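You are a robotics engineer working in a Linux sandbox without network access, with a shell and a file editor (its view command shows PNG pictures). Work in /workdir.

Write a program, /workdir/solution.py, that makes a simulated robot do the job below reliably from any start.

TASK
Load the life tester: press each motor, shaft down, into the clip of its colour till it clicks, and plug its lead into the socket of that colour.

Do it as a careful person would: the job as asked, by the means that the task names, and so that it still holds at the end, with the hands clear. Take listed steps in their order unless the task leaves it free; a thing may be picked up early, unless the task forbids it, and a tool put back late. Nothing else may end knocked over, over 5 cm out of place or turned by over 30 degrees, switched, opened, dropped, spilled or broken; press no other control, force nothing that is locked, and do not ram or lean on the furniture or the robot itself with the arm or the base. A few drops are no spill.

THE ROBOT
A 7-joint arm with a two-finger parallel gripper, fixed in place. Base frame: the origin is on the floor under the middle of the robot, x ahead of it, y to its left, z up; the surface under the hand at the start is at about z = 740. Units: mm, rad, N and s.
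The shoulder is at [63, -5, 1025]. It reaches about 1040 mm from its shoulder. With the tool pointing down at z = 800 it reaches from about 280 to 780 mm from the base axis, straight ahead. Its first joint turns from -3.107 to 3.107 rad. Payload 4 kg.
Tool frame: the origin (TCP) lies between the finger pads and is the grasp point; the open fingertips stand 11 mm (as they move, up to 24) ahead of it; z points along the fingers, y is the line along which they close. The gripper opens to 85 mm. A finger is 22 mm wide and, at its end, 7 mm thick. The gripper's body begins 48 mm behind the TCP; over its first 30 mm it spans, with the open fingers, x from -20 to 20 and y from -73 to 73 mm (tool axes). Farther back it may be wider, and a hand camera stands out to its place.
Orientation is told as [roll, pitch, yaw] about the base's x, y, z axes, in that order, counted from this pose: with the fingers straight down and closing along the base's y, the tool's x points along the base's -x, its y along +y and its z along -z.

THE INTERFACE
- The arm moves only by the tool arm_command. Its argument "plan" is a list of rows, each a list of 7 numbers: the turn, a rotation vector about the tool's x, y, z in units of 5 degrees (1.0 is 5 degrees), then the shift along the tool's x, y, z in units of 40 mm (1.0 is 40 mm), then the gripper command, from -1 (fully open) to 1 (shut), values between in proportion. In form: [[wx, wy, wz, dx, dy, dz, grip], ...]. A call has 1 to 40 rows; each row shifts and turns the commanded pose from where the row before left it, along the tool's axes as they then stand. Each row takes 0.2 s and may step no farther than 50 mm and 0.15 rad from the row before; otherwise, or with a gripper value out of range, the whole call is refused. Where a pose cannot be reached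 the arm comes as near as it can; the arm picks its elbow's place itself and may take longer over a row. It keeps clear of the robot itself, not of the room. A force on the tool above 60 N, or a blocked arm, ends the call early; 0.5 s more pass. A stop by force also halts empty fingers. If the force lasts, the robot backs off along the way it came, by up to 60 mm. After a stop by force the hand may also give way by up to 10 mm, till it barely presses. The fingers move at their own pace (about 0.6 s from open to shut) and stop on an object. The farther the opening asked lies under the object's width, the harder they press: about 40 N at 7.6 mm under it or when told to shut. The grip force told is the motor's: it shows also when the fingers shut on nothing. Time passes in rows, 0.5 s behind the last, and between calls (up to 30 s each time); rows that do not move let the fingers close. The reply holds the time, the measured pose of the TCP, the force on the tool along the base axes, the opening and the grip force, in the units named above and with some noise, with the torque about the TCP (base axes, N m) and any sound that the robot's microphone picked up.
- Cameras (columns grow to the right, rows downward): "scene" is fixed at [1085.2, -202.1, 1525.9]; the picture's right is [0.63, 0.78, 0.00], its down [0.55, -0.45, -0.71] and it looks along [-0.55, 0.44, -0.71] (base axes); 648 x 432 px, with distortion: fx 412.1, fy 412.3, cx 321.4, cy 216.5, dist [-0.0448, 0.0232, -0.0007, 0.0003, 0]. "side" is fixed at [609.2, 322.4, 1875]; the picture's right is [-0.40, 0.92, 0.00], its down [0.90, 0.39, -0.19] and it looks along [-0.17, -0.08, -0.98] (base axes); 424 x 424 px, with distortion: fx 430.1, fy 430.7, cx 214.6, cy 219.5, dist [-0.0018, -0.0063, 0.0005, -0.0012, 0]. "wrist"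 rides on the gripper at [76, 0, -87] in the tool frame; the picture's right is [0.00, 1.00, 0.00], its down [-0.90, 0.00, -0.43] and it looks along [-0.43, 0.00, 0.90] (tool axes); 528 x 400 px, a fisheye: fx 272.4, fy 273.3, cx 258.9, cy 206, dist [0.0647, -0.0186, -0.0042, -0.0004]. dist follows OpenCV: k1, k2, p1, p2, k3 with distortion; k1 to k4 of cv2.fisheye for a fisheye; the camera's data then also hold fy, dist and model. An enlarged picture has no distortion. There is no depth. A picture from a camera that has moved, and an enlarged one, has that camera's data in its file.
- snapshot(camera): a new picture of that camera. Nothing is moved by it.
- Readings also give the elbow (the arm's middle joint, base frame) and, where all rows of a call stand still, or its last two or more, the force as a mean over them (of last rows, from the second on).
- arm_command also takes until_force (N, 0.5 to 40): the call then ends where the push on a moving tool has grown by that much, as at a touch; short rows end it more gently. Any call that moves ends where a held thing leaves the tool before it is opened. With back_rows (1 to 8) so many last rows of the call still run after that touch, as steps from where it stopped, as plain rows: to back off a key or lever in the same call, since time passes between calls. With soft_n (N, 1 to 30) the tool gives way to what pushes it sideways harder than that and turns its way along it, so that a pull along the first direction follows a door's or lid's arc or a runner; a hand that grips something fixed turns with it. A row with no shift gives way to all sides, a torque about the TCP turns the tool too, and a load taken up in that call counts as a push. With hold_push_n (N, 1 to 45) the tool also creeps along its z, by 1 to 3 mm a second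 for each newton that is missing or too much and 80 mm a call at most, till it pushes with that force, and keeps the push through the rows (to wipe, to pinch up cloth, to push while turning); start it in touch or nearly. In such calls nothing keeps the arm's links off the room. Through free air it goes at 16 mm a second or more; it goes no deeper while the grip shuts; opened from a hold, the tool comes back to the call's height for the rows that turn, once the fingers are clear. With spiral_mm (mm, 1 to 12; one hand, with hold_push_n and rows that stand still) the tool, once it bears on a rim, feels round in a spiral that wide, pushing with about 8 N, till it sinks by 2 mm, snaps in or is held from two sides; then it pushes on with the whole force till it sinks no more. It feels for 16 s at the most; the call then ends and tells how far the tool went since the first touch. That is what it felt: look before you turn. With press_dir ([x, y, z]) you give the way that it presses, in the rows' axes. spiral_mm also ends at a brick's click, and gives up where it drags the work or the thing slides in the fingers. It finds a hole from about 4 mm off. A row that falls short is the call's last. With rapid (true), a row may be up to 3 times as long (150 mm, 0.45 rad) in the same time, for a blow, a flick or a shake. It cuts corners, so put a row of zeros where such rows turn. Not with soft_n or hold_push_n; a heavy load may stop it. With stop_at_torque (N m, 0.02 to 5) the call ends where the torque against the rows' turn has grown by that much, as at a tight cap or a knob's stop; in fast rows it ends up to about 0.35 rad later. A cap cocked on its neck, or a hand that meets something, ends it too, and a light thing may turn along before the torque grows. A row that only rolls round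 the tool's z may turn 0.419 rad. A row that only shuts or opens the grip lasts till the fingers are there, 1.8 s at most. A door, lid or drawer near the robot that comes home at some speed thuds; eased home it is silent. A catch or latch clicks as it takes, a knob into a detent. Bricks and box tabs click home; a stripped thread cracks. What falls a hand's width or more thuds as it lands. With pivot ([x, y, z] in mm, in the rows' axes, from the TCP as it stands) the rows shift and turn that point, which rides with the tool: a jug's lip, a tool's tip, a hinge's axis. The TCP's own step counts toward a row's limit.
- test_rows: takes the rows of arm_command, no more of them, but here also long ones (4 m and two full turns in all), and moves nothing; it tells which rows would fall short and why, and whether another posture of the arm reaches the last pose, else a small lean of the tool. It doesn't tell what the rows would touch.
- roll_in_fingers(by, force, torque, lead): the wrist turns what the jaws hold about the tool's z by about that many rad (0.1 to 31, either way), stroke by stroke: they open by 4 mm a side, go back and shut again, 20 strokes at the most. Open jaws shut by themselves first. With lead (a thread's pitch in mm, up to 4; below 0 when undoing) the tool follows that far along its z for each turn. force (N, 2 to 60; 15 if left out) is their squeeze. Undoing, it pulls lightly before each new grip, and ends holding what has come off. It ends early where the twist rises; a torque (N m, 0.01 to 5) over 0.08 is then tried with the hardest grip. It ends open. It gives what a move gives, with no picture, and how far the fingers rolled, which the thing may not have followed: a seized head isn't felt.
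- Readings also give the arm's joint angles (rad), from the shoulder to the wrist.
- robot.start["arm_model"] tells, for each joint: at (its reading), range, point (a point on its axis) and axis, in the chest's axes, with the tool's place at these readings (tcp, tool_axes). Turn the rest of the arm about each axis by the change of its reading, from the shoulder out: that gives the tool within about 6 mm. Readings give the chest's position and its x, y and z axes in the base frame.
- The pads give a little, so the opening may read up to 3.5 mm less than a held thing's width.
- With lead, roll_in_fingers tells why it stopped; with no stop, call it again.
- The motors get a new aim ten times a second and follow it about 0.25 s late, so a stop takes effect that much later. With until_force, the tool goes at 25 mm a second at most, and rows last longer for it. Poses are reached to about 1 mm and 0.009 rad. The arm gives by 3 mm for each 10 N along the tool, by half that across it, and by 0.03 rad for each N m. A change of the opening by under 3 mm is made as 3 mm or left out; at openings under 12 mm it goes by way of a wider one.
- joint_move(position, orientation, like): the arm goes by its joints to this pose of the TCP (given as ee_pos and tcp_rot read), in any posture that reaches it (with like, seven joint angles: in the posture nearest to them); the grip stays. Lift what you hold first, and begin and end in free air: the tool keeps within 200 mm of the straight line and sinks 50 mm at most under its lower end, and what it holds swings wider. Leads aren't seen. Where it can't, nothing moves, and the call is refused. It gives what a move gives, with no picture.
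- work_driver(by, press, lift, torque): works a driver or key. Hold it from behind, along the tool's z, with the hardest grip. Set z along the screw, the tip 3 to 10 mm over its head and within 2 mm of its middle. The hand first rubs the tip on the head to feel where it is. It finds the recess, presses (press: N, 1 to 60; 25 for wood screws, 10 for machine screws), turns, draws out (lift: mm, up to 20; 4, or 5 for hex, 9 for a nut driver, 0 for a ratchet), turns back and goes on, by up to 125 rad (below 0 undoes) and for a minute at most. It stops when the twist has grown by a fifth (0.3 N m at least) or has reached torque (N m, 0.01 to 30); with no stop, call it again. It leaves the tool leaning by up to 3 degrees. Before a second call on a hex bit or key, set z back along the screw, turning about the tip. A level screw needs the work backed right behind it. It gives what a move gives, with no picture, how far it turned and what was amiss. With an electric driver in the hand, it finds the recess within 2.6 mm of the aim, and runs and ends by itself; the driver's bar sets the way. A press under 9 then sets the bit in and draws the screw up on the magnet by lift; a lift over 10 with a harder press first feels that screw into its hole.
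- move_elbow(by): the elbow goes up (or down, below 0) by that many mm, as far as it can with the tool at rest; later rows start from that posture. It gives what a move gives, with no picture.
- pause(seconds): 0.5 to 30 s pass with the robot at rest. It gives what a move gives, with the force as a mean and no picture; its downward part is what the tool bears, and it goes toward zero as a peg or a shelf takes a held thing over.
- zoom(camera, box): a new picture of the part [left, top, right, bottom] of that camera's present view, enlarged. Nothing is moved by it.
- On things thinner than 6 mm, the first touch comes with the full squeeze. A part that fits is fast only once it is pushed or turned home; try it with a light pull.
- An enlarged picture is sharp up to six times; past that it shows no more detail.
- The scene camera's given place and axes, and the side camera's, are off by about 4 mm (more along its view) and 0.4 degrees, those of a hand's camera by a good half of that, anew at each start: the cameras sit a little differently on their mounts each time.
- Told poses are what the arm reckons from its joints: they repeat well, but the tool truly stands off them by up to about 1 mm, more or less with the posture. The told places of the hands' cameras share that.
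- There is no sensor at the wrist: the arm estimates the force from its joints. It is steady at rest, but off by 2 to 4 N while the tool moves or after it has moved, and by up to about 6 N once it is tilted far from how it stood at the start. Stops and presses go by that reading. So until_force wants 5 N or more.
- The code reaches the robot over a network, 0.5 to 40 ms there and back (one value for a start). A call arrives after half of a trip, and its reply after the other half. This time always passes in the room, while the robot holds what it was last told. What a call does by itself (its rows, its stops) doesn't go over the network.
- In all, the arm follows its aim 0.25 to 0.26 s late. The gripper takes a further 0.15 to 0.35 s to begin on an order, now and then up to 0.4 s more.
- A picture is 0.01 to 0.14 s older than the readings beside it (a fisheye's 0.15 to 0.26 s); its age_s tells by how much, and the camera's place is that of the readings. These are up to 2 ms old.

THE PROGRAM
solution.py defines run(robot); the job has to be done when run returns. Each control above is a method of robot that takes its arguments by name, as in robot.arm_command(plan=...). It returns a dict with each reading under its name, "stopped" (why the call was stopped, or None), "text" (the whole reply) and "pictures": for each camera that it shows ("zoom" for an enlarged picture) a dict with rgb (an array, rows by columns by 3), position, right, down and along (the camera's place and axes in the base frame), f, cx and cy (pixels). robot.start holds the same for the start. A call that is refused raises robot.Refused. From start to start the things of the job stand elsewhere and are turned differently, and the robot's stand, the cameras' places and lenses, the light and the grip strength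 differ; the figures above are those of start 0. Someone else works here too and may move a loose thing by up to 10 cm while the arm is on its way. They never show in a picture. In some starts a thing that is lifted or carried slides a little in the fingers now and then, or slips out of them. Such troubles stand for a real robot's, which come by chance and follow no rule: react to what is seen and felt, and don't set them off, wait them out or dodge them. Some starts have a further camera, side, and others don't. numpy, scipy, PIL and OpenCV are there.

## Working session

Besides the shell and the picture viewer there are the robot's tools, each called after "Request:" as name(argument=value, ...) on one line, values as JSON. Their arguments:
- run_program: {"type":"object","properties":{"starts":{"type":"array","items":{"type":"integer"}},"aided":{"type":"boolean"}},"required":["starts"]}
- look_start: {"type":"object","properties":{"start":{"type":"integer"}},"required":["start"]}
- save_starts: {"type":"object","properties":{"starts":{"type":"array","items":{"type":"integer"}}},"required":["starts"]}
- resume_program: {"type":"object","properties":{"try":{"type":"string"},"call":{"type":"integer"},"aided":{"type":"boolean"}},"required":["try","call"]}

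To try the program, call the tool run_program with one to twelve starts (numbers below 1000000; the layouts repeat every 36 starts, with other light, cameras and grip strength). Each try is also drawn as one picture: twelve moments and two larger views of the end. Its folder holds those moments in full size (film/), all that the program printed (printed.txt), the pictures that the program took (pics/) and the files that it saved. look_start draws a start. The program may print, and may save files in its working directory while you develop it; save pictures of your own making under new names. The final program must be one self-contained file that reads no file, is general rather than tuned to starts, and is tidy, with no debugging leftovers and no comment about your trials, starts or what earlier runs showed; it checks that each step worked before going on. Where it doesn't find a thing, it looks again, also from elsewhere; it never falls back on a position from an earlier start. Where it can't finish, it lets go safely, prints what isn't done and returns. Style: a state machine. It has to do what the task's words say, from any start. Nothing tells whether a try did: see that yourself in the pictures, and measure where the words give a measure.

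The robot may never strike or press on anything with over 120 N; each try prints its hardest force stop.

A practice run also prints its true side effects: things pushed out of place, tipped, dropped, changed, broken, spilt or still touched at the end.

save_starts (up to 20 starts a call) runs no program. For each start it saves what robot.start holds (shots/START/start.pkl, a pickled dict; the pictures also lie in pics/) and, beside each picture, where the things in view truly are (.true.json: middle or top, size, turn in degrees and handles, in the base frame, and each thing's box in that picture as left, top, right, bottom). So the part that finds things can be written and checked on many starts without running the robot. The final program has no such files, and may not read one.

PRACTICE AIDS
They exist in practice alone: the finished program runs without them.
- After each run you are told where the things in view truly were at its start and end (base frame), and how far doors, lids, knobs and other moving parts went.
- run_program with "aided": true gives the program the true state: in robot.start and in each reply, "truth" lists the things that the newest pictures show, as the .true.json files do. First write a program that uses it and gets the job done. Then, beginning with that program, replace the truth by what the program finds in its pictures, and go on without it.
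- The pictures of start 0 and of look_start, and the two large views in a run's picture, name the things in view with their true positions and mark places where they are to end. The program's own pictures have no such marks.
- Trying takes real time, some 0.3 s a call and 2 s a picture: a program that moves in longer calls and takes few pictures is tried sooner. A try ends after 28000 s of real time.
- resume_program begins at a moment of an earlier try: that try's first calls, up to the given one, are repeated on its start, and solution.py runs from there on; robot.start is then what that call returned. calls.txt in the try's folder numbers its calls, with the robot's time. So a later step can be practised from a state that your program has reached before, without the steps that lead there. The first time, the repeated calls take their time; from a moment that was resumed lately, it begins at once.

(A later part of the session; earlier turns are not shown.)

```bash
cd /workdir && cat src/a_base.py src/b_shapes.py src/c_view.py
```

```text
"""Load the life tester: press each motor into the clip of its colour, then plug its lead in.

Units are mm, rad, N and s; colour hues are in degrees.
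"""
import re
from collections import Counter, namedtuple
from functools import cache, cached_property
from itertools import combinations, islice, product

import cv2
import numpy as np
from scipy.optimize import linear_sum_assignment
from scipy.spatial import ConvexHull
from scipy.spatial.transform import Rotation as Rot

UP = np.array([0.0, 0.0, 1.0])
BENCH = 740.0
# Each hue with how far below and above it a paint may still lie.
HUES = {"red": (1, 5, 9), "orange": (18, 8, 11), "yellow": (42, 11, 14), "green": (135, 30, 30), "blue": (222, 22, 24)}
LEAD_HUE = (352, 14, 7)
COLOURS = (*HUES, "black")


# ---------------------------------------------------------------- geometry

def unit(v):
    return np.asarray(v, float) / np.linalg.norm(v, axis=-1, keepdims=True)


def wrap(angle):
    return (angle + np.pi) % (2 * np.pi) - np.pi


def level(heading):
    return np.array([np.cos(heading), np.sin(heading), 0.0])


def heading_of(v):
    return np.arctan2(v[1], v[0])


def turn(rotvec):
    return Rot.from_rotvec(rotvec).as_matrix()


def ramp(x, zero, one):
    return np.clip((x - zero) / (one - zero), 0, 1)


def grid(xs, ys=(0,), zs=(0,)):
    return np.array(list(product(xs, ys, zs)), float)


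class Pose:
    """A place and three axes (the columns of R)."""

    def __init__(self, p, R):
        self.p, self.R = np.array(p, float), np.array(R, float)

    def __call__(self, local):
        return np.asarray(local, float) @ self.R.T + self.p

    def __mul__(self, other):
        return Pose(self(other.p), self.R @ other.R)

    def local(self, points):
        return (np.asarray(points, float) - self.p) @ self.R

    def inverse(self):
        return Pose(-self.p @ self.R, self.R.T)

    def nudged(self, x):
        """Shifted by x[:3] and turned by x[3:], both in its own axes."""
        return self * Pose(x[:3], turn(x[3:]))

    @property
    def heading(self):
        return heading_of(self.R[:, 0])


def upright(p, heading):
    return Pose(p, turn(UP * heading))


# ---------------------------------------------------------------- shapes of things

def block(x, y, z, bevel=0.0):
    """The corners of a box with the given ranges and bevelled edges."""
    corners = np.array(list(product(sorted(x), sorted(y), sorted(z))), float)
    inward = np.sign(corners.mean(0) - corners)
    return np.concatenate([corners + bevel * inward * (1 - keep) for keep in np.eye(3)])


def lathe(profile, axis=0, sides=32):
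    """The corners of a turned part, from (place along the axis, radius) pairs."""
    a = np.arange(sides) * 2 * np.pi / sides
    rings = [np.stack([0 * a + s, r * np.cos(a), r * np.sin(a)], 1) for s, r in profile]
    return np.roll(np.concatenate(rings), axis, 1)


class Shape:
    """A thing made of convex parts, each with the name of its paint."""

    def __init__(self, *parts, spacing=1.5):
        self.parts, self.spacing = parts, spacing
        self.paints = np.array([paint for paint, _ in parts] + ["air"])
        self.hulls = [ConvexHull(corners) for _, corners in parts]
        self.planes = [np.unique(hull.equations.round(6), axis=0) for hull in self.hulls]

    @cached_property
    def edges(self):
        """Points along all edges, and the edges' directions there."""
        points, ways = [], []
        for hull in self.hulls:
            for face, k in product(range(len(hull.simplices)), range(3)):
                other = hull.neighbors[face, k]
                if face < other and hull.equations[face, :3] @ hull.equations[other, :3] < 0.9999:
                    a, b = hull.points[np.delete(hull.simplices[face], k)]
                    n = max(1, round(np.linalg.norm(b - a) / self.spacing))
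                    points += [a + (b - a) * (i + 0.5) / n for i in range(n)]
                    ways += [b - a] * n
        return np.array(points), np.array(ways)

    def cast(self, eye, points):
        """The paint first met from the eye toward each point, and at what share of the way."""
        depths = []
        for planes in self.planes:
            slope = (points - eye) @ planes[:, :3].T + 1e-12
            share = -(planes[:, :3] @ eye + planes[:, 3]) / slope
            enter, leave = np.where(slope < 0, share, 0).max(1), np.where(slope > 0, share, np.inf).min(1)
            depths.append(np.where(enter < leave, enter, np.inf))
        depths = np.array(depths + [np.full(len(points), 1e6)])
        return self.paints[depths.argmin(0)], depths.min(0)

    def outline(self, eye):
        """The visible borders between paints: points, directions across, and the paints on both sides."""
        points, ways = self.edges
        across = unit(np.cross(ways, points - eye))
        (a, depth_a), (b, depth_b) = (self.cast(eye, points + side * across) for side in (0.03, -0.03))
        keep = (a != b) & (np.minimum(depth_a, depth_b) > 1 - 1.5 / np.linalg.norm(eye))
        return points[keep], across[keep], a[keep], b[keep]


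# A motor's x runs from the middle of its cap's back to the shaft; a plug's from its shoulder to the nose.
MOTOR_RADIUS, MOTOR_BODY = 12.3, 27.0
PLUG_WIDTH, PLUG_HEIGHT, PLUG_NOSE = 15.0, 12.0, 8.0


@cache
def motor_shape(colour):
    return Shape((colour, lathe([(0, 11.7), (0.7, 12.4), (6, 12.4)])),
                 ("metal", lathe([(6, 12.2), (25.7, 12.2), (MOTOR_BODY, 10.9)])),
                 ("metal", lathe([(MOTOR_BODY, 1), (38, 1)], sides=8)),
                 ("lead", lathe([(-10, 1.3), (-3, 1.3)], sides=8)))


@cache
def plug_shape(colour):
    return Shape(("white", block((-21, 0), (-7.5, 7.5), (-6, 6), 1)),
                 ("white", block((-1, PLUG_NOSE), (-4.5, 4.5), (-3.05, 3.05), 0.75)),
                 (colour, block((-17.4, -14.6), (-7.55, 7.55), (-6.05, 6.05))),
                 ("lead", lathe([(-28, 1.3), (-21, 1.3)], sides=8)), spacing=1.0)


def motor_bulk(pose, margin=0.0):
    return pose(block((-margin, MOTOR_BODY + margin), *[(-MOTOR_RADIUS - margin, MOTOR_RADIUS + margin)] * 2))


def plug_bulk(pose, margin=0.0):
    return pose(block((-21 - margin, PLUG_NOSE + margin), *[(-PLUG_WIDTH / 2 - margin, PLUG_WIDTH / 2 + margin)] * 2))


# The tester's x runs from its sockets to its back, and its origin is in the middle of the clips' rims.
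PITCH, RIM_HEIGHT, CLIP_HEIGHT, CLIP_RADIUS = 62.0, 70.5, 20.5, 17.83
FACE, SOCKET_HEIGHT = -40.0, 27.5
# How high a cap stands over the rim with the motor home, and with it loose in the clip's mouth.
CAP_HOME, CAP_LOOSE = 18.5, 20.5
SLOTS = PITCH * (2.5 - np.arange(6))
CLIP = lathe([(-CLIP_HEIGHT, CLIP_RADIUS), (-0.7, CLIP_RADIUS), (0, CLIP_RADIUS - 0.7)], axis=2)
CASE = ((FACE, 80.0), (-188.5, 188.5), (-RIM_HEIGHT, -CLIP_HEIGHT))


def clips_shape(colours, places):
    return Shape(*((colour, CLIP + [0, y, 0]) for colour, y in zip(colours, places)), spacing=2.5)


def stood(height):
    """The pose in a clip's frame of a motor whose cap is so high."""
    return Pose(UP * height, turn([0, np.pi / 2, 0]))


@cache
def loaded_shape(colour, height):
    return Shape((colour, CLIP), *((paint, stood(height)(corners)) for paint, corners in motor_shape(colour).parts[:2]))


def socket_shape(colour):
    """A socket's opening, at the origin, and the stripe above it."""
    return Shape(("black", block((0, 0.02), (-5.2, 5.2), (-3.67, 3.67))),
                 (colour, block((0, 0.02), (-18, 18), (14.2, 20.1))), spacing=0.7)


CAMERA = np.array([76.0, 0.0, -86.8])
CAMERA_AXES = np.array([[0, 1, 0], unit([-0.904, 0, -0.427]), unit([-0.427, 0, 0.904])]).T
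OPEN = 85.0
PAD_TIP = [(-11, -4), (-8.6, -0.5), (0, 0), (8.6, -0.5), (11, -4)]


def fingertip(width):
    """How far the fingertips stand ahead of the TCP at that opening."""
    return 24 - 13 * ((width - 11) / 74) ** 2


def hand_boxes(width):
    """The hand as boxes (x, y and z ranges) in the tool's frame: the pads first, the camera and wrist last."""
    tip, gap = fingertip(width), width / 2
    finger = [(11, gap, gap + 7.5, tip - 38, tip), (8, gap + 1, gap + 13, tip - 38, tip - 9),
              (14, gap + 2, gap + 22, tip - 58, tip - 30), (20, gap + 1, gap + 33, -78, tip - 50)]
    boxes = [((-x, x), sorted((side * y0, side * y1)), (z0, z1)) for x, y0, y1, z0, z1 in finger for side in (-1, 1)]
    return np.array(boxes + [((-20, 20), (-gap - 1, gap + 1), (-78, min(tip - 66, -48))), ((-38, 38), (-48, 48), (-165, -78)),
                             ((-60, -30), (-30, 30), (-135, -92)), ((58, 94), (-18, 18), (-140, -70)),
                             ((-48, 80), (-48, 48), (-290, -138))])


@cache
def pads_shape(width):
    """The finger pads: their inner faces are dark, and their rims paler."""
    side = [(-11, -37.3), *PAD_TIP, (11, -37.3)]
    parts = [(paint, np.array([(x, sign * (width / 2 + y), fingertip(width) + z) for x, z in side for y in ys]))
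             for paint, ys in (("black", (-0.02, 0)), ("metal", (0, 6.3))) for sign in (-1, 1)]
    return Shape(*parts, spacing=1.0)


@cache
def hand_points(width):
    """Points all over the hand, in the tool's frame."""
    clouds = [pads_shape(width).edges[0][::3]]
    for k, box in enumerate(hand_boxes(width)[2:]):
        cloud = grid(*(np.linspace(low, high, 2 + int((high - low) / (5 if k < 4 else 11))) for low, high in box))
        clouds.append(cloud[(np.isclose(cloud, box[:, 0]) | np.isclose(cloud, box[:, 1])).any(1)])
    return np.concatenate(clouds)

# ---------------------------------------------------------------- pictures

class View:
    """A picture with its camera, whose axes are right, down and along."""

    def __init__(self, picture, place=None, tool=None, width=OPEN):
        self.rgb = np.asarray(picture["rgb"], np.float32) / 255
        axes = np.array([picture[k] for k in ("right", "down", "along")]).T
        self.pose = Pose(picture["position"] if place is None else place, axes)
        self.focal = np.array([picture["f"], picture.get("fy", picture["f"])])
        self.centre = np.array([picture["cx"], picture["cy"]])
        self.model, self.dist = picture.get("model"), picture.get("dist")
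        self.size = np.array(self.rgb.shape[1::-1])
        self.tool, self.width, self.maps = tool, width, {}

    def _stretch(self, r):
        terms = self.dist if self.model == "fisheye" else self.dist[:2] if self.model else ()
        return 1 + sum(k * r ** (2 * i + 2) for i, k in enumerate(terms))

    def project(self, points):
        c = self.pose.local(points)
        off = np.hypot(c[..., :1], c[..., 1:2]) + 1e-9
        angle = np.minimum(np.arctan2(off, c[..., 2:]), 1.4 if self.model == "fisheye" else 1.0)
        r = angle if self.model == "fisheye" else np.tan(angle)
        return c[..., :2] / off * r * self._stretch(r) * self.focal + self.centre

    def rays(self, pixels):
        xy = (np.asarray(pixels, float) - self.centre) / self.focal
        r = seen = np.linalg.norm(xy, axis=-1, keepdims=True) + 1e-9
        for _ in range(6):
            r = seen / self._stretch(r)
        angle = r if self.model == "fisheye" else np.arctan(r)
        return np.concatenate([xy / seen * np.sin(angle), np.cos(angle)], -1) @ self.pose.R.T

    def at_height(self, pixels, z):
        d = self.rays(pixels)
        return self.pose.p + d * (z - self.pose.p[2]) / np.minimum(d[..., 2:], -0.05)

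    def scale(self, point):
        """Pixels to the millimetre at that point."""
        return self.focal[0] / np.linalg.norm(point - self.pose.p)

    @staticmethod
    def sample(image, pixels):
        """The image at a table of pixels."""
        return cv2.remap(image, pixels.astype(np.float32), None, cv2.INTER_LINEAR, borderMode=cv2.BORDER_REPLICATE)

    def shows(self, points):
        """Which points are in the picture and not behind the hand."""
        pixels = self.project(points)
        inside = ((pixels > 3) & (pixels < self.size - 4)).all(-1)
        return inside & (self.sample(self.hand_mask, pixels.reshape(len(pixels), -1, 2)).reshape(inside.shape) == 0)

    def mask_of(self, parts):
        mask = np.zeros(self.size[::-1], np.uint8)
        for corners in parts:
            cv2.fillConvexPoly(mask, cv2.convexHull(self.project(corners).round().astype(np.int32)), 1)
        return mask

    @cached_property
    def hand_mask(self):
        boxes = hand_boxes(self.width)[:9] if self.tool else []
        return self.mask_of(self.tool(block(*(box + [-0.5, 0.5]))) for box in boxes)

    @cached_property
    def smooth(self):
        return cv2.GaussianBlur(self.rgb, (0, 0), 0.7)

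    @cached_property
    def lab(self):
        return cv2.cvtColor(self.smooth, cv2.COLOR_RGB2Lab)

    @cached_property
    def hsv(self):
        return cv2.split(cv2.cvtColor(self.smooth, cv2.COLOR_RGB2HSV))

    @cached_property
    def grey(self):
        """The brightness of the pale ground."""
        _, saturation, value = self.hsv
        pale = (saturation < 0.3) & (self.hand_mask == 0)
        return float(np.median(value[pale])) if pale.any() else 0.5

    def paint(self, name):
        """How much each pixel looks like that paint, from 0 to 1."""
        if name not in self.maps:
            hue, saturation, value = self.hsv
            if name in HUES or name == "lead":
                middle, below, above = HUES.get(name, LEAD_HUE)
                off = (hue - middle + 180) % 360 - 180
                like = ramp(off / np.where(off < 0, -below, above), 1.4, 0.6)
                like *= ramp(saturation, 0.22, 0.5) * ramp(value, 0.05, 0.12)
            elif name == "black":
                like = ramp(value / self.grey, 0.75, 0.25) * ramp(saturation * value, 0.13, 0.06)
            else:
                like = ramp(value - self.grey, 0.08, 0.22) * ramp(saturation, 0.3, 0.15)
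            self.maps[name] = like.astype(np.float32)
        return self.maps[name]

    def disc(self, size, z=BENCH):
        """A round brush of that many mm."""
        pixels = 2 * int(size * self.scale(self.at_height(self.size / 2, z)) / 2) + 1
        return cv2.getStructuringElement(cv2.MORPH_ELLIPSE, (pixels, pixels))

    def blobs(self, mask, z, least, most):
        """Middles and pixels of the mask's patches whose areas at that height lie between these."""
        count, labels, stats, middles = cv2.connectedComponentsWithStats(np.uint8((mask > 0) & (self.hand_mask == 0)))
        places = self.at_height(middles, z)
        areas = stats[:, 4] * (np.linalg.norm(places - self.pose.p, axis=1) / self.focal[0]) ** 2
        return [(places[k], np.argwhere(labels == k)[:, ::-1]) for k in range(1, count) if least < areas[k] < most]


def contrast(view, pixels_a, pixels_b, a, b):
    """How well pairs of pixels look like a border between the paints a and b (a row for each border)."""
    score = np.zeros(pixels_a.shape[:2], np.float32)
    for name in {*a, *b} - {"air", "metal"}:
        image = view.paint(name)
        sign = (a == name) * 1 - (b == name)
        score += sign[:, None] * (view.sample(image, pixels_a) - view.sample(image, pixels_b))
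    plain = np.isin(a, ("air", "metal")) & np.isin(b, ("air", "metal"))
    if plain.any():
        step = np.linalg.norm(view.sample(view.lab, pixels_a[plain]) - view.sample(view.lab, pixels_b[plain]), axis=2)
        score[plain] = np.minimum(step / 25, 0.6)
    return np.clip(score, -1, 1)


def seen_outline(view, shape, pose):
    """The shape's outline as far as this view shows it."""
    outline = shape.outline(pose.local(view.pose.p))
    keep = view.shows(pose(outline[0])) if len(outline[0]) else []
    return [part[keep] for part in outline]


def slide(view, shape, pose, shifts, gap=1.0):
    """The best of these shifts of a pose, and how well the outline matches there, from 0 to 1."""
    points, across, a, b = seen_outline(view, shape, pose)
    if len(points) < 20:
        return pose, 0.0
    sides = (view.project(pose(points + side * across)[:, None] + shifts) for side in (gap, -gap))
    scores = contrast(view, *sides, a, b).mean(0)
    return Pose(pose.p + shifts[scores.argmax()], pose.R), float(scores.max())


def find_edges(view, shape, pose, reach):
    """For points of the outline: the nearest fitting edge in the picture, and the way across it."""
    points, across, a, b = seen_outline(view, shape, pose)
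    if not len(points):
        return points, np.zeros((0, 2)), np.zeros((0, 2)), np.zeros(0, bool)
    pixels = view.project(pose(points))
    normals = unit(view.project(pose(points + 0.2 * across)) - pixels)
    scale = view.scale(pose.p)
    span, gap = max(reach * scale, 1.5), max(0.6 * scale, 2.0)
    steps = np.arange(-span - 1.5, span + 1.6, 0.5)
    line, normal = pixels[:, None] + normals[:, None] * steps[:, None], normals[:, None]
    step = np.linalg.norm(view.sample(view.lab, line + normal) - view.sample(view.lab, line - normal), axis=2)
    step *= ramp(contrast(view, line + gap * normal, line - gap * normal, a, b), -0.1, 0.3)
    peak = (step * np.exp(-0.5 * (steps / span) ** 2))[:, 3:-3].argmax(1) + 3
    near = peak[:, None] + np.arange(-3, 4)
    strength = np.take_along_axis(step, near, 1)
    weights = np.maximum(strength - 0.5 * strength.max(1, keepdims=True), 1e-9)
    offset = (weights * steps[near]).sum(1) / weights.sum(1)
    return points, pixels + normals * offset[:, None], normals, strength[:, 3] > 2.5


def fit(views, shape, pose, doubt, reaches):
    """Moves a pose, doubtful by so much along and about its axes, onto the pictures' edges.

    Also gives the share of the outline that lies on an edge in the end.
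    """
    doubt, x, share = np.array(doubt, float), np.zeros(6), 0.0
    for reach in reaches:
        seen = [(view, *find_edges(view, shape, pose.nudged(x * doubt), reach)) for view in views]
        found = np.concatenate([part[-1] for part in seen])
        if found.sum() < 10:
            return pose, 0.0
        scale = np.concatenate([np.full(len(points), view.scale(pose.p)) for view, points, *_ in seen])

        def misses(y):
            at = pose.nudged(y * doubt)
            return np.concatenate([((view.project(at(points)) - edges) * normals).sum(1)
                                   for view, points, edges, normals, _ in seen])

        miss, move = misses(x), np.zeros(6)
        slopes = np.stack([(misses(x + 0.01 * e) - miss) / 0.01 for e in np.eye(6)], 1)
        for _ in range(8):
            weights = 0.3 * found / (1 + ((miss + slopes @ move) / np.maximum(0.5, reach * scale / 3)) ** 2)
            move = -np.linalg.solve(slopes.T @ (slopes * weights[:, None]) + np.eye(6), slopes.T @ (miss * weights) + x)
        x = x + move
        share = np.mean(found & (np.abs(misses(x)) < np.maximum(1.0, 0.3 * scale)))
    return pose.nudged(x * doubt), float(share)
```

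```bash
cd /workdir && cat src/d_find.py src/e_arm.py
```

```text
# ---------------------------------------------------------------- finding things

def camera_place(view, tool):
    """Where the hand's camera sits in the tool's frame, judged by the open fingers in its picture."""
    pads, steps = pads_shape(OPEN), np.arange(-8, 8.1)
    rough, _ = slide(view, pads, tool, grid(steps, steps, (-4, 0, 4)) @ view.pose.R.T)
    seen, share = fit([view], pads, rough, (3, 3, 3, 0, 0, 0), (2, 1, 0.7, 0.5))
    return CAMERA - tool.local(seen.p) if share > 0.4 else None


def clip_row(view):
    """The clips that stand in a row in this view: the row's direction, and their places by colour."""
    marks = [(colour, place) for colour in COLOURS
             for place, _ in view.blobs(view.paint(colour) > 0.5, BENCH + RIM_HEIGHT - 8, 450, 1900)]
    best, row = 2.0, None
    for (colour_a, a), (colour_b, b) in combinations(marks, 2):
        span = np.linalg.norm(b - a)
        steps = round(span / PITCH)
        if colour_a == colour_b or not 1 <= steps <= 5 or abs(span - steps * PITCH) > 12:
            continue
        members, score = {}, 0.0
        for colour, place in marks:
            k = round((place - a) @ (b - a) / span ** 2 * steps)
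            miss = np.linalg.norm(place - a - (b - a) * k / steps)
            if 0 <= k <= steps and miss < 10 and colour not in members:
                members[colour] = place
                score += 1 - miss / 30
        if score > best:
            best, row = score, (unit(b - a), members)
    return row


def rough_tester(row):
    """The pose of the middle of a row of clips, facing the robot."""
    along, members = row
    middle = np.mean(list(members.values()), 0)
    back = np.cross(along, UP)
    return upright([*middle[:2], BENCH + RIM_HEIGHT], heading_of(back * np.sign(back @ middle)))


def best_match(view, shape, anchor, places):
    """The best level pose of a shape with its anchor point at one of these places, and its match."""
    best, middle = (None, 0.0), places.mean(0)
    for heading in np.arange(24) * np.pi / 12:
        R = turn(UP * heading)
        match = slide(view, shape, Pose(middle - R @ anchor, R), places - middle, gap=1.4)
        best = max(best, match, key=lambda m: m[1])
    return best


def match_of(view, shape, pose, gap=0.9):
    return slide(view, shape, pose, np.zeros((1, 3)), gap)[1]


def roll_of(pose):
    """How far a thing is turned about its x from lying flat, either way up."""
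    return wrap(2 * np.arctan2(pose.R[2, 1], pose.R[2, 2])) / 2


def resting(view, shape, pose):
    """The pose moved along the line of sight till the thing just touches the bench."""
    ray = pose.p - view.pose.p
    lowest = min(pose(corners)[:, 2].min() for _, corners in shape.parts)
    return Pose(pose.p + ray * (BENCH - lowest) / ray[2], pose.R)


def settle_motor(view, shape, pose):
    """Fits a motor that lies about level on the bench, and gives its match."""
    pose, _ = fit([view], shape, pose, (3, 3, 0.3, 0, 0.01, 0.15), (3, 2, 1.2))
    pose, _ = fit([view], shape, pose, (2, 2, 1.5, 0, 0.04, 0.05), (1.2, 0.8))
    return pose, match_of(view, shape, pose)


def settle_plug(view, shape, pose):
    """Fits a plug that its lead may hold on any edge, and gives its match."""
    fits = []
    for roll, pitch in product(np.arange(4) * np.pi / 4, (0, 0.3)):
        R = Rot.from_euler("ZYX", [pose.heading, pitch, roll]).as_matrix()
        guess = resting(view, shape, Pose(pose([-10, 0, 0]) + 10 * R[:, 0], R))
        guess, _ = fit([view], shape, guess, (2, 2, 2, 0.15, 0.1, 0.1), (2.5, 1.5, 1))
        guess, share = fit([view], shape, resting(view, shape, guess), (1, 1, 1, 0.2, 0.1, 0.1), (1, 0.6))
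        fits.append((share + match_of(view, shape, guess, 0.4), guess))
    pose = max(fits, key=lambda one: one[0])[1]
    return pose, match_of(view, shape, pose)


def spots(view, pixels, z, spacing=1.5):
    """The places of these pixels at that height, thinned out."""
    return np.unique((view.at_height(pixels, z)[:, :2] / spacing).round(), axis=0) @ np.eye(2, 3) * spacing + UP * z


def find_motors(view, colour):
    """Motors of that colour that may lie in this view, as (pose, match), the likeliest first."""
    mask = np.uint8(view.paint(colour) > 0.55)
    if colour == "black":
        mask &= cv2.dilate(np.uint8(view.paint("lead") > 0.5), view.disc(26))
    found = []
    for _, pixels in view.blobs(cv2.erode(mask, view.disc(3)), BENCH + MOTOR_RADIUS, 6, 900):
        places = spots(view, pixels, BENCH + MOTOR_RADIUS)
        near = (places[:, None] + grid((-1.5, 0, 1.5), (-1.5, 0, 1.5))).reshape(-1, 3)
        pose, match = best_match(view, motor_shape(colour), [3, 0, 0], np.unique(near, axis=0))
        if match > 0.2:
            found.append(settle_motor(view, motor_shape(colour), pose))
    return sorted(found, key=lambda m: -m[1])


def find_plugs(view, colour):
    """Plugs of that colour that may lie in this view, as (pose, match), the likeliest first."""
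    white = cv2.morphologyEx(np.uint8(view.paint("white") > 0.5), cv2.MORPH_CLOSE, view.disc(5))
    band = np.uint8(view.paint(colour) > 0.3) & white
    found = []
    for place, _ in view.blobs(cv2.morphologyEx(band, cv2.MORPH_OPEN, view.disc(1.2)), BENCH + PLUG_HEIGHT, 8, 120):
        places = place + grid(np.arange(-9, 9.1, 1.5), np.arange(-9, 9.1, 1.5), [-PLUG_HEIGHT / 2])
        pose, match = best_match(view, plug_shape(colour), [-16, 0, 0], places)
        if match > 0.2:
            found.append(settle_plug(view, plug_shape(colour), pose))
    return sorted(found, key=lambda m: -m[1])


def refind(view, shape, pose, settle):
    """A lying thing close to where it was seen before, and its match."""
    steps = np.arange(-10, 10.1)
    return settle(view, shape, slide(view, shape, pose, grid(steps, steps))[0])


def in_clip(view, colour, clip, heights):
    """A loaded clip's pose, at which of these heights the cap stands over it, and the match."""
    steps, fits = np.arange(-4, 4.1), []
    for height in heights:
        shape = loaded_shape(colour, height)
        pose, share = fit([view], shape, slide(view, shape, clip, grid(steps, steps))[0], (1.5, 1.5, 0.5, 0, 0, 0), (2, 1, 0.7))
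        fits.append((pose, height, (share + match_of(view, shape, pose, 0.4)) / 2))
    return max(fits, key=lambda one: one[2])


def in_socket(view, colour, socket):
    """How far a plug stands out of its socket, and the match."""
    plug, match = slide(view, plug_shape(colour), socket, grid(np.arange(-9, 2, 0.25), (-1, 0, 1)) @ socket.R.T, gap=0.5)
    return -socket.local(plug.p)[0], match


def in_fingers(view, shape, held):
    """The pose of a held thing in the tool's frame, which may have slid between the pads, and its match."""
    steps, contact = np.arange(-8, 8.1), Pose([0, 0, fingertip(view.width) - 4], np.eye(3))
    shifts, guesses = grid(steps, [0], steps) @ view.tool.R.T, []
    for pitch in (0, -0.12, 0.12, -0.25, 0.25, -0.45, 0.45):
        turned = view.tool * contact.nudged([0, 0, 0, 0, pitch, 0]) * contact.inverse() * held
        guesses.append(slide(view, shape, turned, shifts, gap=0.6))
    expected = slide(view, shape, view.tool * held, shifts[np.linalg.norm(shifts, axis=1) < 1.5], gap=0.6)
    best = max(guesses, key=lambda guess: guess[1])
    slid = best[1] > expected[1] + 0.1
    dbg('in_fingers', round(expected[1], 2), round(best[1], 2), (view.tool * held).local(best[0].p))  #dbg
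    doubt = (2, 0.3, 2, 0, 0.1, 0.01) if slid else (0.7, 0.3, 0.7, 0, 0.01, 0.005)
    pose, _ = fit([view], shape, best[0] if slid else view.tool * held, doubt, (1.5, 1, 0.6))
    return view.tool.inverse() * pose, max(best[1], expected[1])


# ---------------------------------------------------------------- the arm

# A station is a pose of the tool as (x, y, z, heading, roll, tilt). The heading is that of the camera's
# side, and the tilt swings the fingers from straight down toward it. A path is a list of stations.
FLIP = np.diag([1.0, -1.0, -1.0])
TRAVEL_HEIGHT = 930.0
SPARE = 0.12


def axes_at(stations):
    return Rot.from_euler("ZXY", np.asarray(stations)[..., 3:] * [1, 1, -1]).as_matrix() @ FLIP


def pose_at(station):
    return Pose(station[:3], axes_at(station))


def station_of(pose, near=0.0):
    heading, roll, pitch = Rot.from_matrix(pose.R @ FLIP).as_euler("ZXY")
    return np.array([*pose.p, near + wrap(heading - near), roll, -pitch])


def station_with(point, angles, held):
    """The station with these angles that brings a point of the tool's frame to this place."""
    station = np.array([0, 0, 0, *angles], float)
    station[:3] = point - axes_at(station) @ held
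    return station


def shifted(station, by):
    return station + [*by, 0, 0, 0]


def drawn_back(station, by):
    return shifted(station, -by * axes_at(station)[:, 2])


def at_height(station, z):
    return shifted(station, UP * (z - station[2]))


def steps_between(a, b, step, angle):
    gap = np.abs(b - a)
    return max(1, int(np.ceil(max(np.linalg.norm(gap[..., :3], axis=-1).max() / step,
                                  np.linalg.norm(gap[..., 3:], axis=-1).max() / angle))))


def tool_in(reply):
    return Pose(reply["ee_pos"], Rot.from_euler("xyz", reply["tcp_rot"]).as_matrix() * [-1, 1, -1])


class Joints:
    """The arm's kinematics, for many postures at once."""

    def __init__(self, start):
        model, chest = start["arm_model"], Pose(start["chest position"], np.array(start["chest axes"]).T)
        self.zero, (self.low, self.high) = np.array(model["at"]), np.array(model["range"]).T
        self.points, self.axes = chest(model["point"]), unit(np.array(model["axis"]) @ chest.R.T)
        self.tool = Pose(chest(model["tcp"]), tool_in(start).R)

    def forward(self, q):
        R, shift, points, axes = np.eye(3)[None], np.zeros((len(q), 3)), [], []
        for point, axis, angles in zip(self.points, self.axes, (q - self.zero).T):
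            points.append(R @ point + shift)
            axes.append(R @ axis + 0 * shift)
            R = R @ turn(np.outer(angles, axis))
            shift = points[-1] - R @ point
        return R @ self.tool.p + shift, R @ self.tool.R, np.stack(points, 1), np.stack(axes, 1)

    def follow(self, q, stations, rounds):
        """The postures that the least joint motion leads to, and what each has to spare to its limits."""
        aim = axes_at(stations)
        for _ in range(rounds):
            p, R, points, axes = self.forward(q)
            miss = np.hstack([(stations[:, :3] - p) / 300, Rot.from_matrix(aim @ R.transpose(0, 2, 1)).as_rotvec()])
            Jt = np.concatenate([np.cross(axes, p[:, None] - points) / 300, axes], 2)
            move = (Jt @ np.linalg.solve(Jt.transpose(0, 2, 1) @ Jt + 1e-3 * np.eye(6), miss[..., None]))[..., 0]
            q = np.clip(q + move / np.maximum(1, 2 * np.abs(move).max(1, keepdims=True)), self.low, self.high)
        off_base = (np.linalg.norm(points[:, 5, :2], axis=1) - 170) / 200
        spare = np.minimum(np.minimum(q - self.low, self.high - q).min(1), off_base)
        return q, spare - 30 * np.linalg.norm(miss, axis=1)

    def seeds(self, stations):
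        bearing = np.arctan2(stations[:, 1], stations[:, 0] - self.points[1, 0])
        twist = wrap(stations[:, 3] - bearing)
        twists = [np.clip(twist, -2.8, 2.8), np.where(np.abs(twist) > 2, -np.sign(twist) * 2.8, twist)]
        return np.array([np.stack(np.broadcast_arrays(bearing + swing / 2, 0.8, swing, 1.3, -0.6 * swing, 1.1, roll), 1)
                         for swing in (0, -0.55, 0.55, -1.1, 1.1) for roll in twists])

    def rate(self, paths, posture=None):
        """For each path: the least that the joints have to spare, and the posture to begin in."""
        paths = np.array(paths)
        first = self.seeds(paths[:, 0]) if posture is None else np.tile(posture, (1, len(paths), 1))
        many = np.tile(paths, (len(first), 1, 1))
        first, spare = self.follow(first.reshape(-1, 7), many[:, 0], 20)
        q = first.copy()
        for k in range(paths.shape[1] - 1):
            n = steps_between(paths[:, k], paths[:, k + 1], 100, 0.3)
            for share in np.arange(1, n + 1) / n:
                live = spare > -0.1
                if live.any():
                    q[live], now = self.follow(q[live], many[live, k] * (1 - share) + many[live, k + 1] * share, 4)
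                    spare[live] = np.minimum(spare[live], now)
        spare, first = spare.reshape(-1, len(paths)), first.reshape(-1, len(paths), 7)
        best = (np.minimum(spare, 0.45) - 0.05 * np.abs(first[..., 2])).argmax(0), np.arange(len(paths))
        return spare[best], first[best]


class Arm:
    """Moves the robot, keeps its newest readings and takes its pictures."""

    def __init__(self, robot):
        self.robot, self.joints = robot, Joints(robot.start)
        self.wrist, self.camera = View(robot.start["pictures"]["wrist"]), CAMERA
        self.opening, self.heard = OPEN, []
        self.note(robot.start)
        self.aim = self.tool

    def note(self, reply):
        self.tool, self.posture = tool_in(reply), np.array(reply["joint angles"])
        self.width, self.force = reply["width"], np.array(reply.get("mean force", reply["ft_force"]))
        text = reply.get("text", "")
        self.heard += re.findall("snap|click|pop", " ".join(re.findall("heard:.*", text)))
        cut_short = bool(reply.get("stopped")) or "out of reach" in text
        if cut_short or "now the measured one" in text:
            self.aim = self.tool
        return not cut_short

    @property
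    def clicked(self):
        return bool(self.heard) and self.heard[-1] != "pop"

    def row(self, to):
        step = self.aim.inverse() * to
        self.aim = to
        turned = Rot.from_matrix(step.R).as_rotvec()
        return [*(turned / np.radians(5)).tolist(), *(step.p / 40).tolist(), 1 - 2 * self.opening / OPEN]

    def move(self, *path, step=40.0, angle=0.12, rest=0, **options):
        """Goes along the path and tells whether it came to its end."""
        stations = [station_of(self.aim, path[0][3])]
        for to in path:
            stations += list(np.linspace(stations[-1], to, steps_between(stations[-1], to, step, angle) + 1)[1:])
        stations = stations[1:] + stations[-1:] * rest
        for k in range(0, len(stations), 40):
            if not self.note(self.robot.arm_command(plan=[self.row(pose_at(s)) for s in stations[k:k + 40]], **options)):
                return False
        return True

    def adjust(self, station, **options):
        """A short move that also makes up for how far the tool now stands off its aim."""
        return self.move(station_of(pose_at(station) * self.tool.inverse() * self.aim), rest=1, **options)

    def feel(self, way, spiral):
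        """Feels round for a hole that lies along this way."""
        self.stay(3, hold_push_n=10, press_dir=(way @ self.aim.R).tolist(), spiral_mm=spiral)
        self.aim = self.tool

    def push(self, way, distance):
        """Pushes what is held along a way, harder and harder till it clicks, and eases off again."""
        self.move(shifted(self.station, way * (distance + 22)), step=2, until_force=34)
        dbg('  push', self.tool.p, self.force, self.heard)  #dbg
        for _ in range(12):
            if self.clicked or -self.force @ way > 44 or not self.move(shifted(self.station, 3 * way), rest=1):
                break
        dbg('  push', self.tool.p, self.force, self.heard)  #dbg
        for _ in range(4):
            if -self.force @ way > 6:
                self.move(shifted(self.station, way * (self.force @ way) / 3.5), rest=1)
        dbg('  eased', self.tool.p, self.force, self.heard)  #dbg

    def stay(self, rows=1, **options):
        return self.note(self.robot.arm_command(plan=[self.row(self.aim)] * rows, **options))

    def grip(self, opening):
        self.opening = opening
        self.stay()

    @property
    def station(self):
        return station_of(self.aim)

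    def rise(self, z=TRAVEL_HEIGHT):
        return self.aim.p[2] > z - 2 or self.move(at_height(self.station, z), until_force=10)

    def travel(self, station, posture, splits=2):
        """Goes by the joints, high over the bench, and tells whether it got there."""
        pose = pose_at(station)
        try:
            reply = self.robot.joint_move(position=pose.p.tolist(), like=posture.tolist(),
                                          orientation=Rot.from_matrix(pose.R * [-1, 1, -1]).as_euler("xyz").tolist())
        except self.robot.Refused:
            between = (self.posture + posture)[None] / 2
            p, R, _, _ = self.joints.forward(between)
            halfway = at_height(station_of(Pose(p[0], R[0])), max(p[0, 2], TRAVEL_HEIGHT + 70))
            between, _ = self.joints.follow(between, halfway[None], 10)
            return splits > 0 and self.travel(halfway, between[0], splits - 1) and self.travel(station, posture, splits - 1)
        self.aim = pose
        return self.note(reply)

    def go_over(self, station, posture):
        return self.rise() and self.travel(station, posture)

    def zoom(self, point, field):
        """An enlarged picture of the hand's camera that spans about so many mm round a point."""
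        self.wrist.pose = self.tool * Pose(self.camera, CAMERA_AXES)
        half = np.clip(self.wrist.focal[0] * np.arctan(field / 2 / np.linalg.norm(point - self.wrist.pose.p)), 40, 150)
        middle = np.clip(self.wrist.project(point), half, self.wrist.size - half)
        box = [int(v) for v in (*(middle - half), *(middle + half))]
        picture = self.robot.zoom(camera="wrist", box=box)["pictures"]["zoom"]
        return View(picture, self.tool(self.camera), self.tool, self.width)

    def look(self, point, distance, field, side=0.0, lean=(0, 0, 0)):
        """A picture of a point from above, leaning about so, with the camera's side turned so far from outward."""
        outward, options = heading_of(point), []
        for slant, off_axis, swing in product((0, 0.15, 0.3, 0.5, -0.15), (0.2, 0.42), (0, -1.2, 1.2, -2.3, 2.3)):
            ray = unit(level(outward) * np.tan(slant) + lean - UP)
            heading = outward + side + swing
            angles = (heading, np.arcsin(ray @ level(heading + np.pi / 2)),
                      np.arcsin(ray @ level(heading)) + 0.44 - off_axis)
            station = station_with(point - ray * distance, angles, self.camera)
            options.append((3 * abs(slant) + 0.15 * abs(swing) + 0.3 * off_axis,
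                            at_height(station, max(station[2], TRAVEL_HEIGHT))))
        spare, postures = self.joints.rate([[station] for _, station in options])
        self.rise()
        for k in np.argsort([cost for cost, _ in options] + 20 * np.maximum(SPARE + 0.08 - spare, 0))[:3]:
            if self.travel(options[k][1], postures[k]):
                break
        self.stay()
        return self.zoom(point, field)
```

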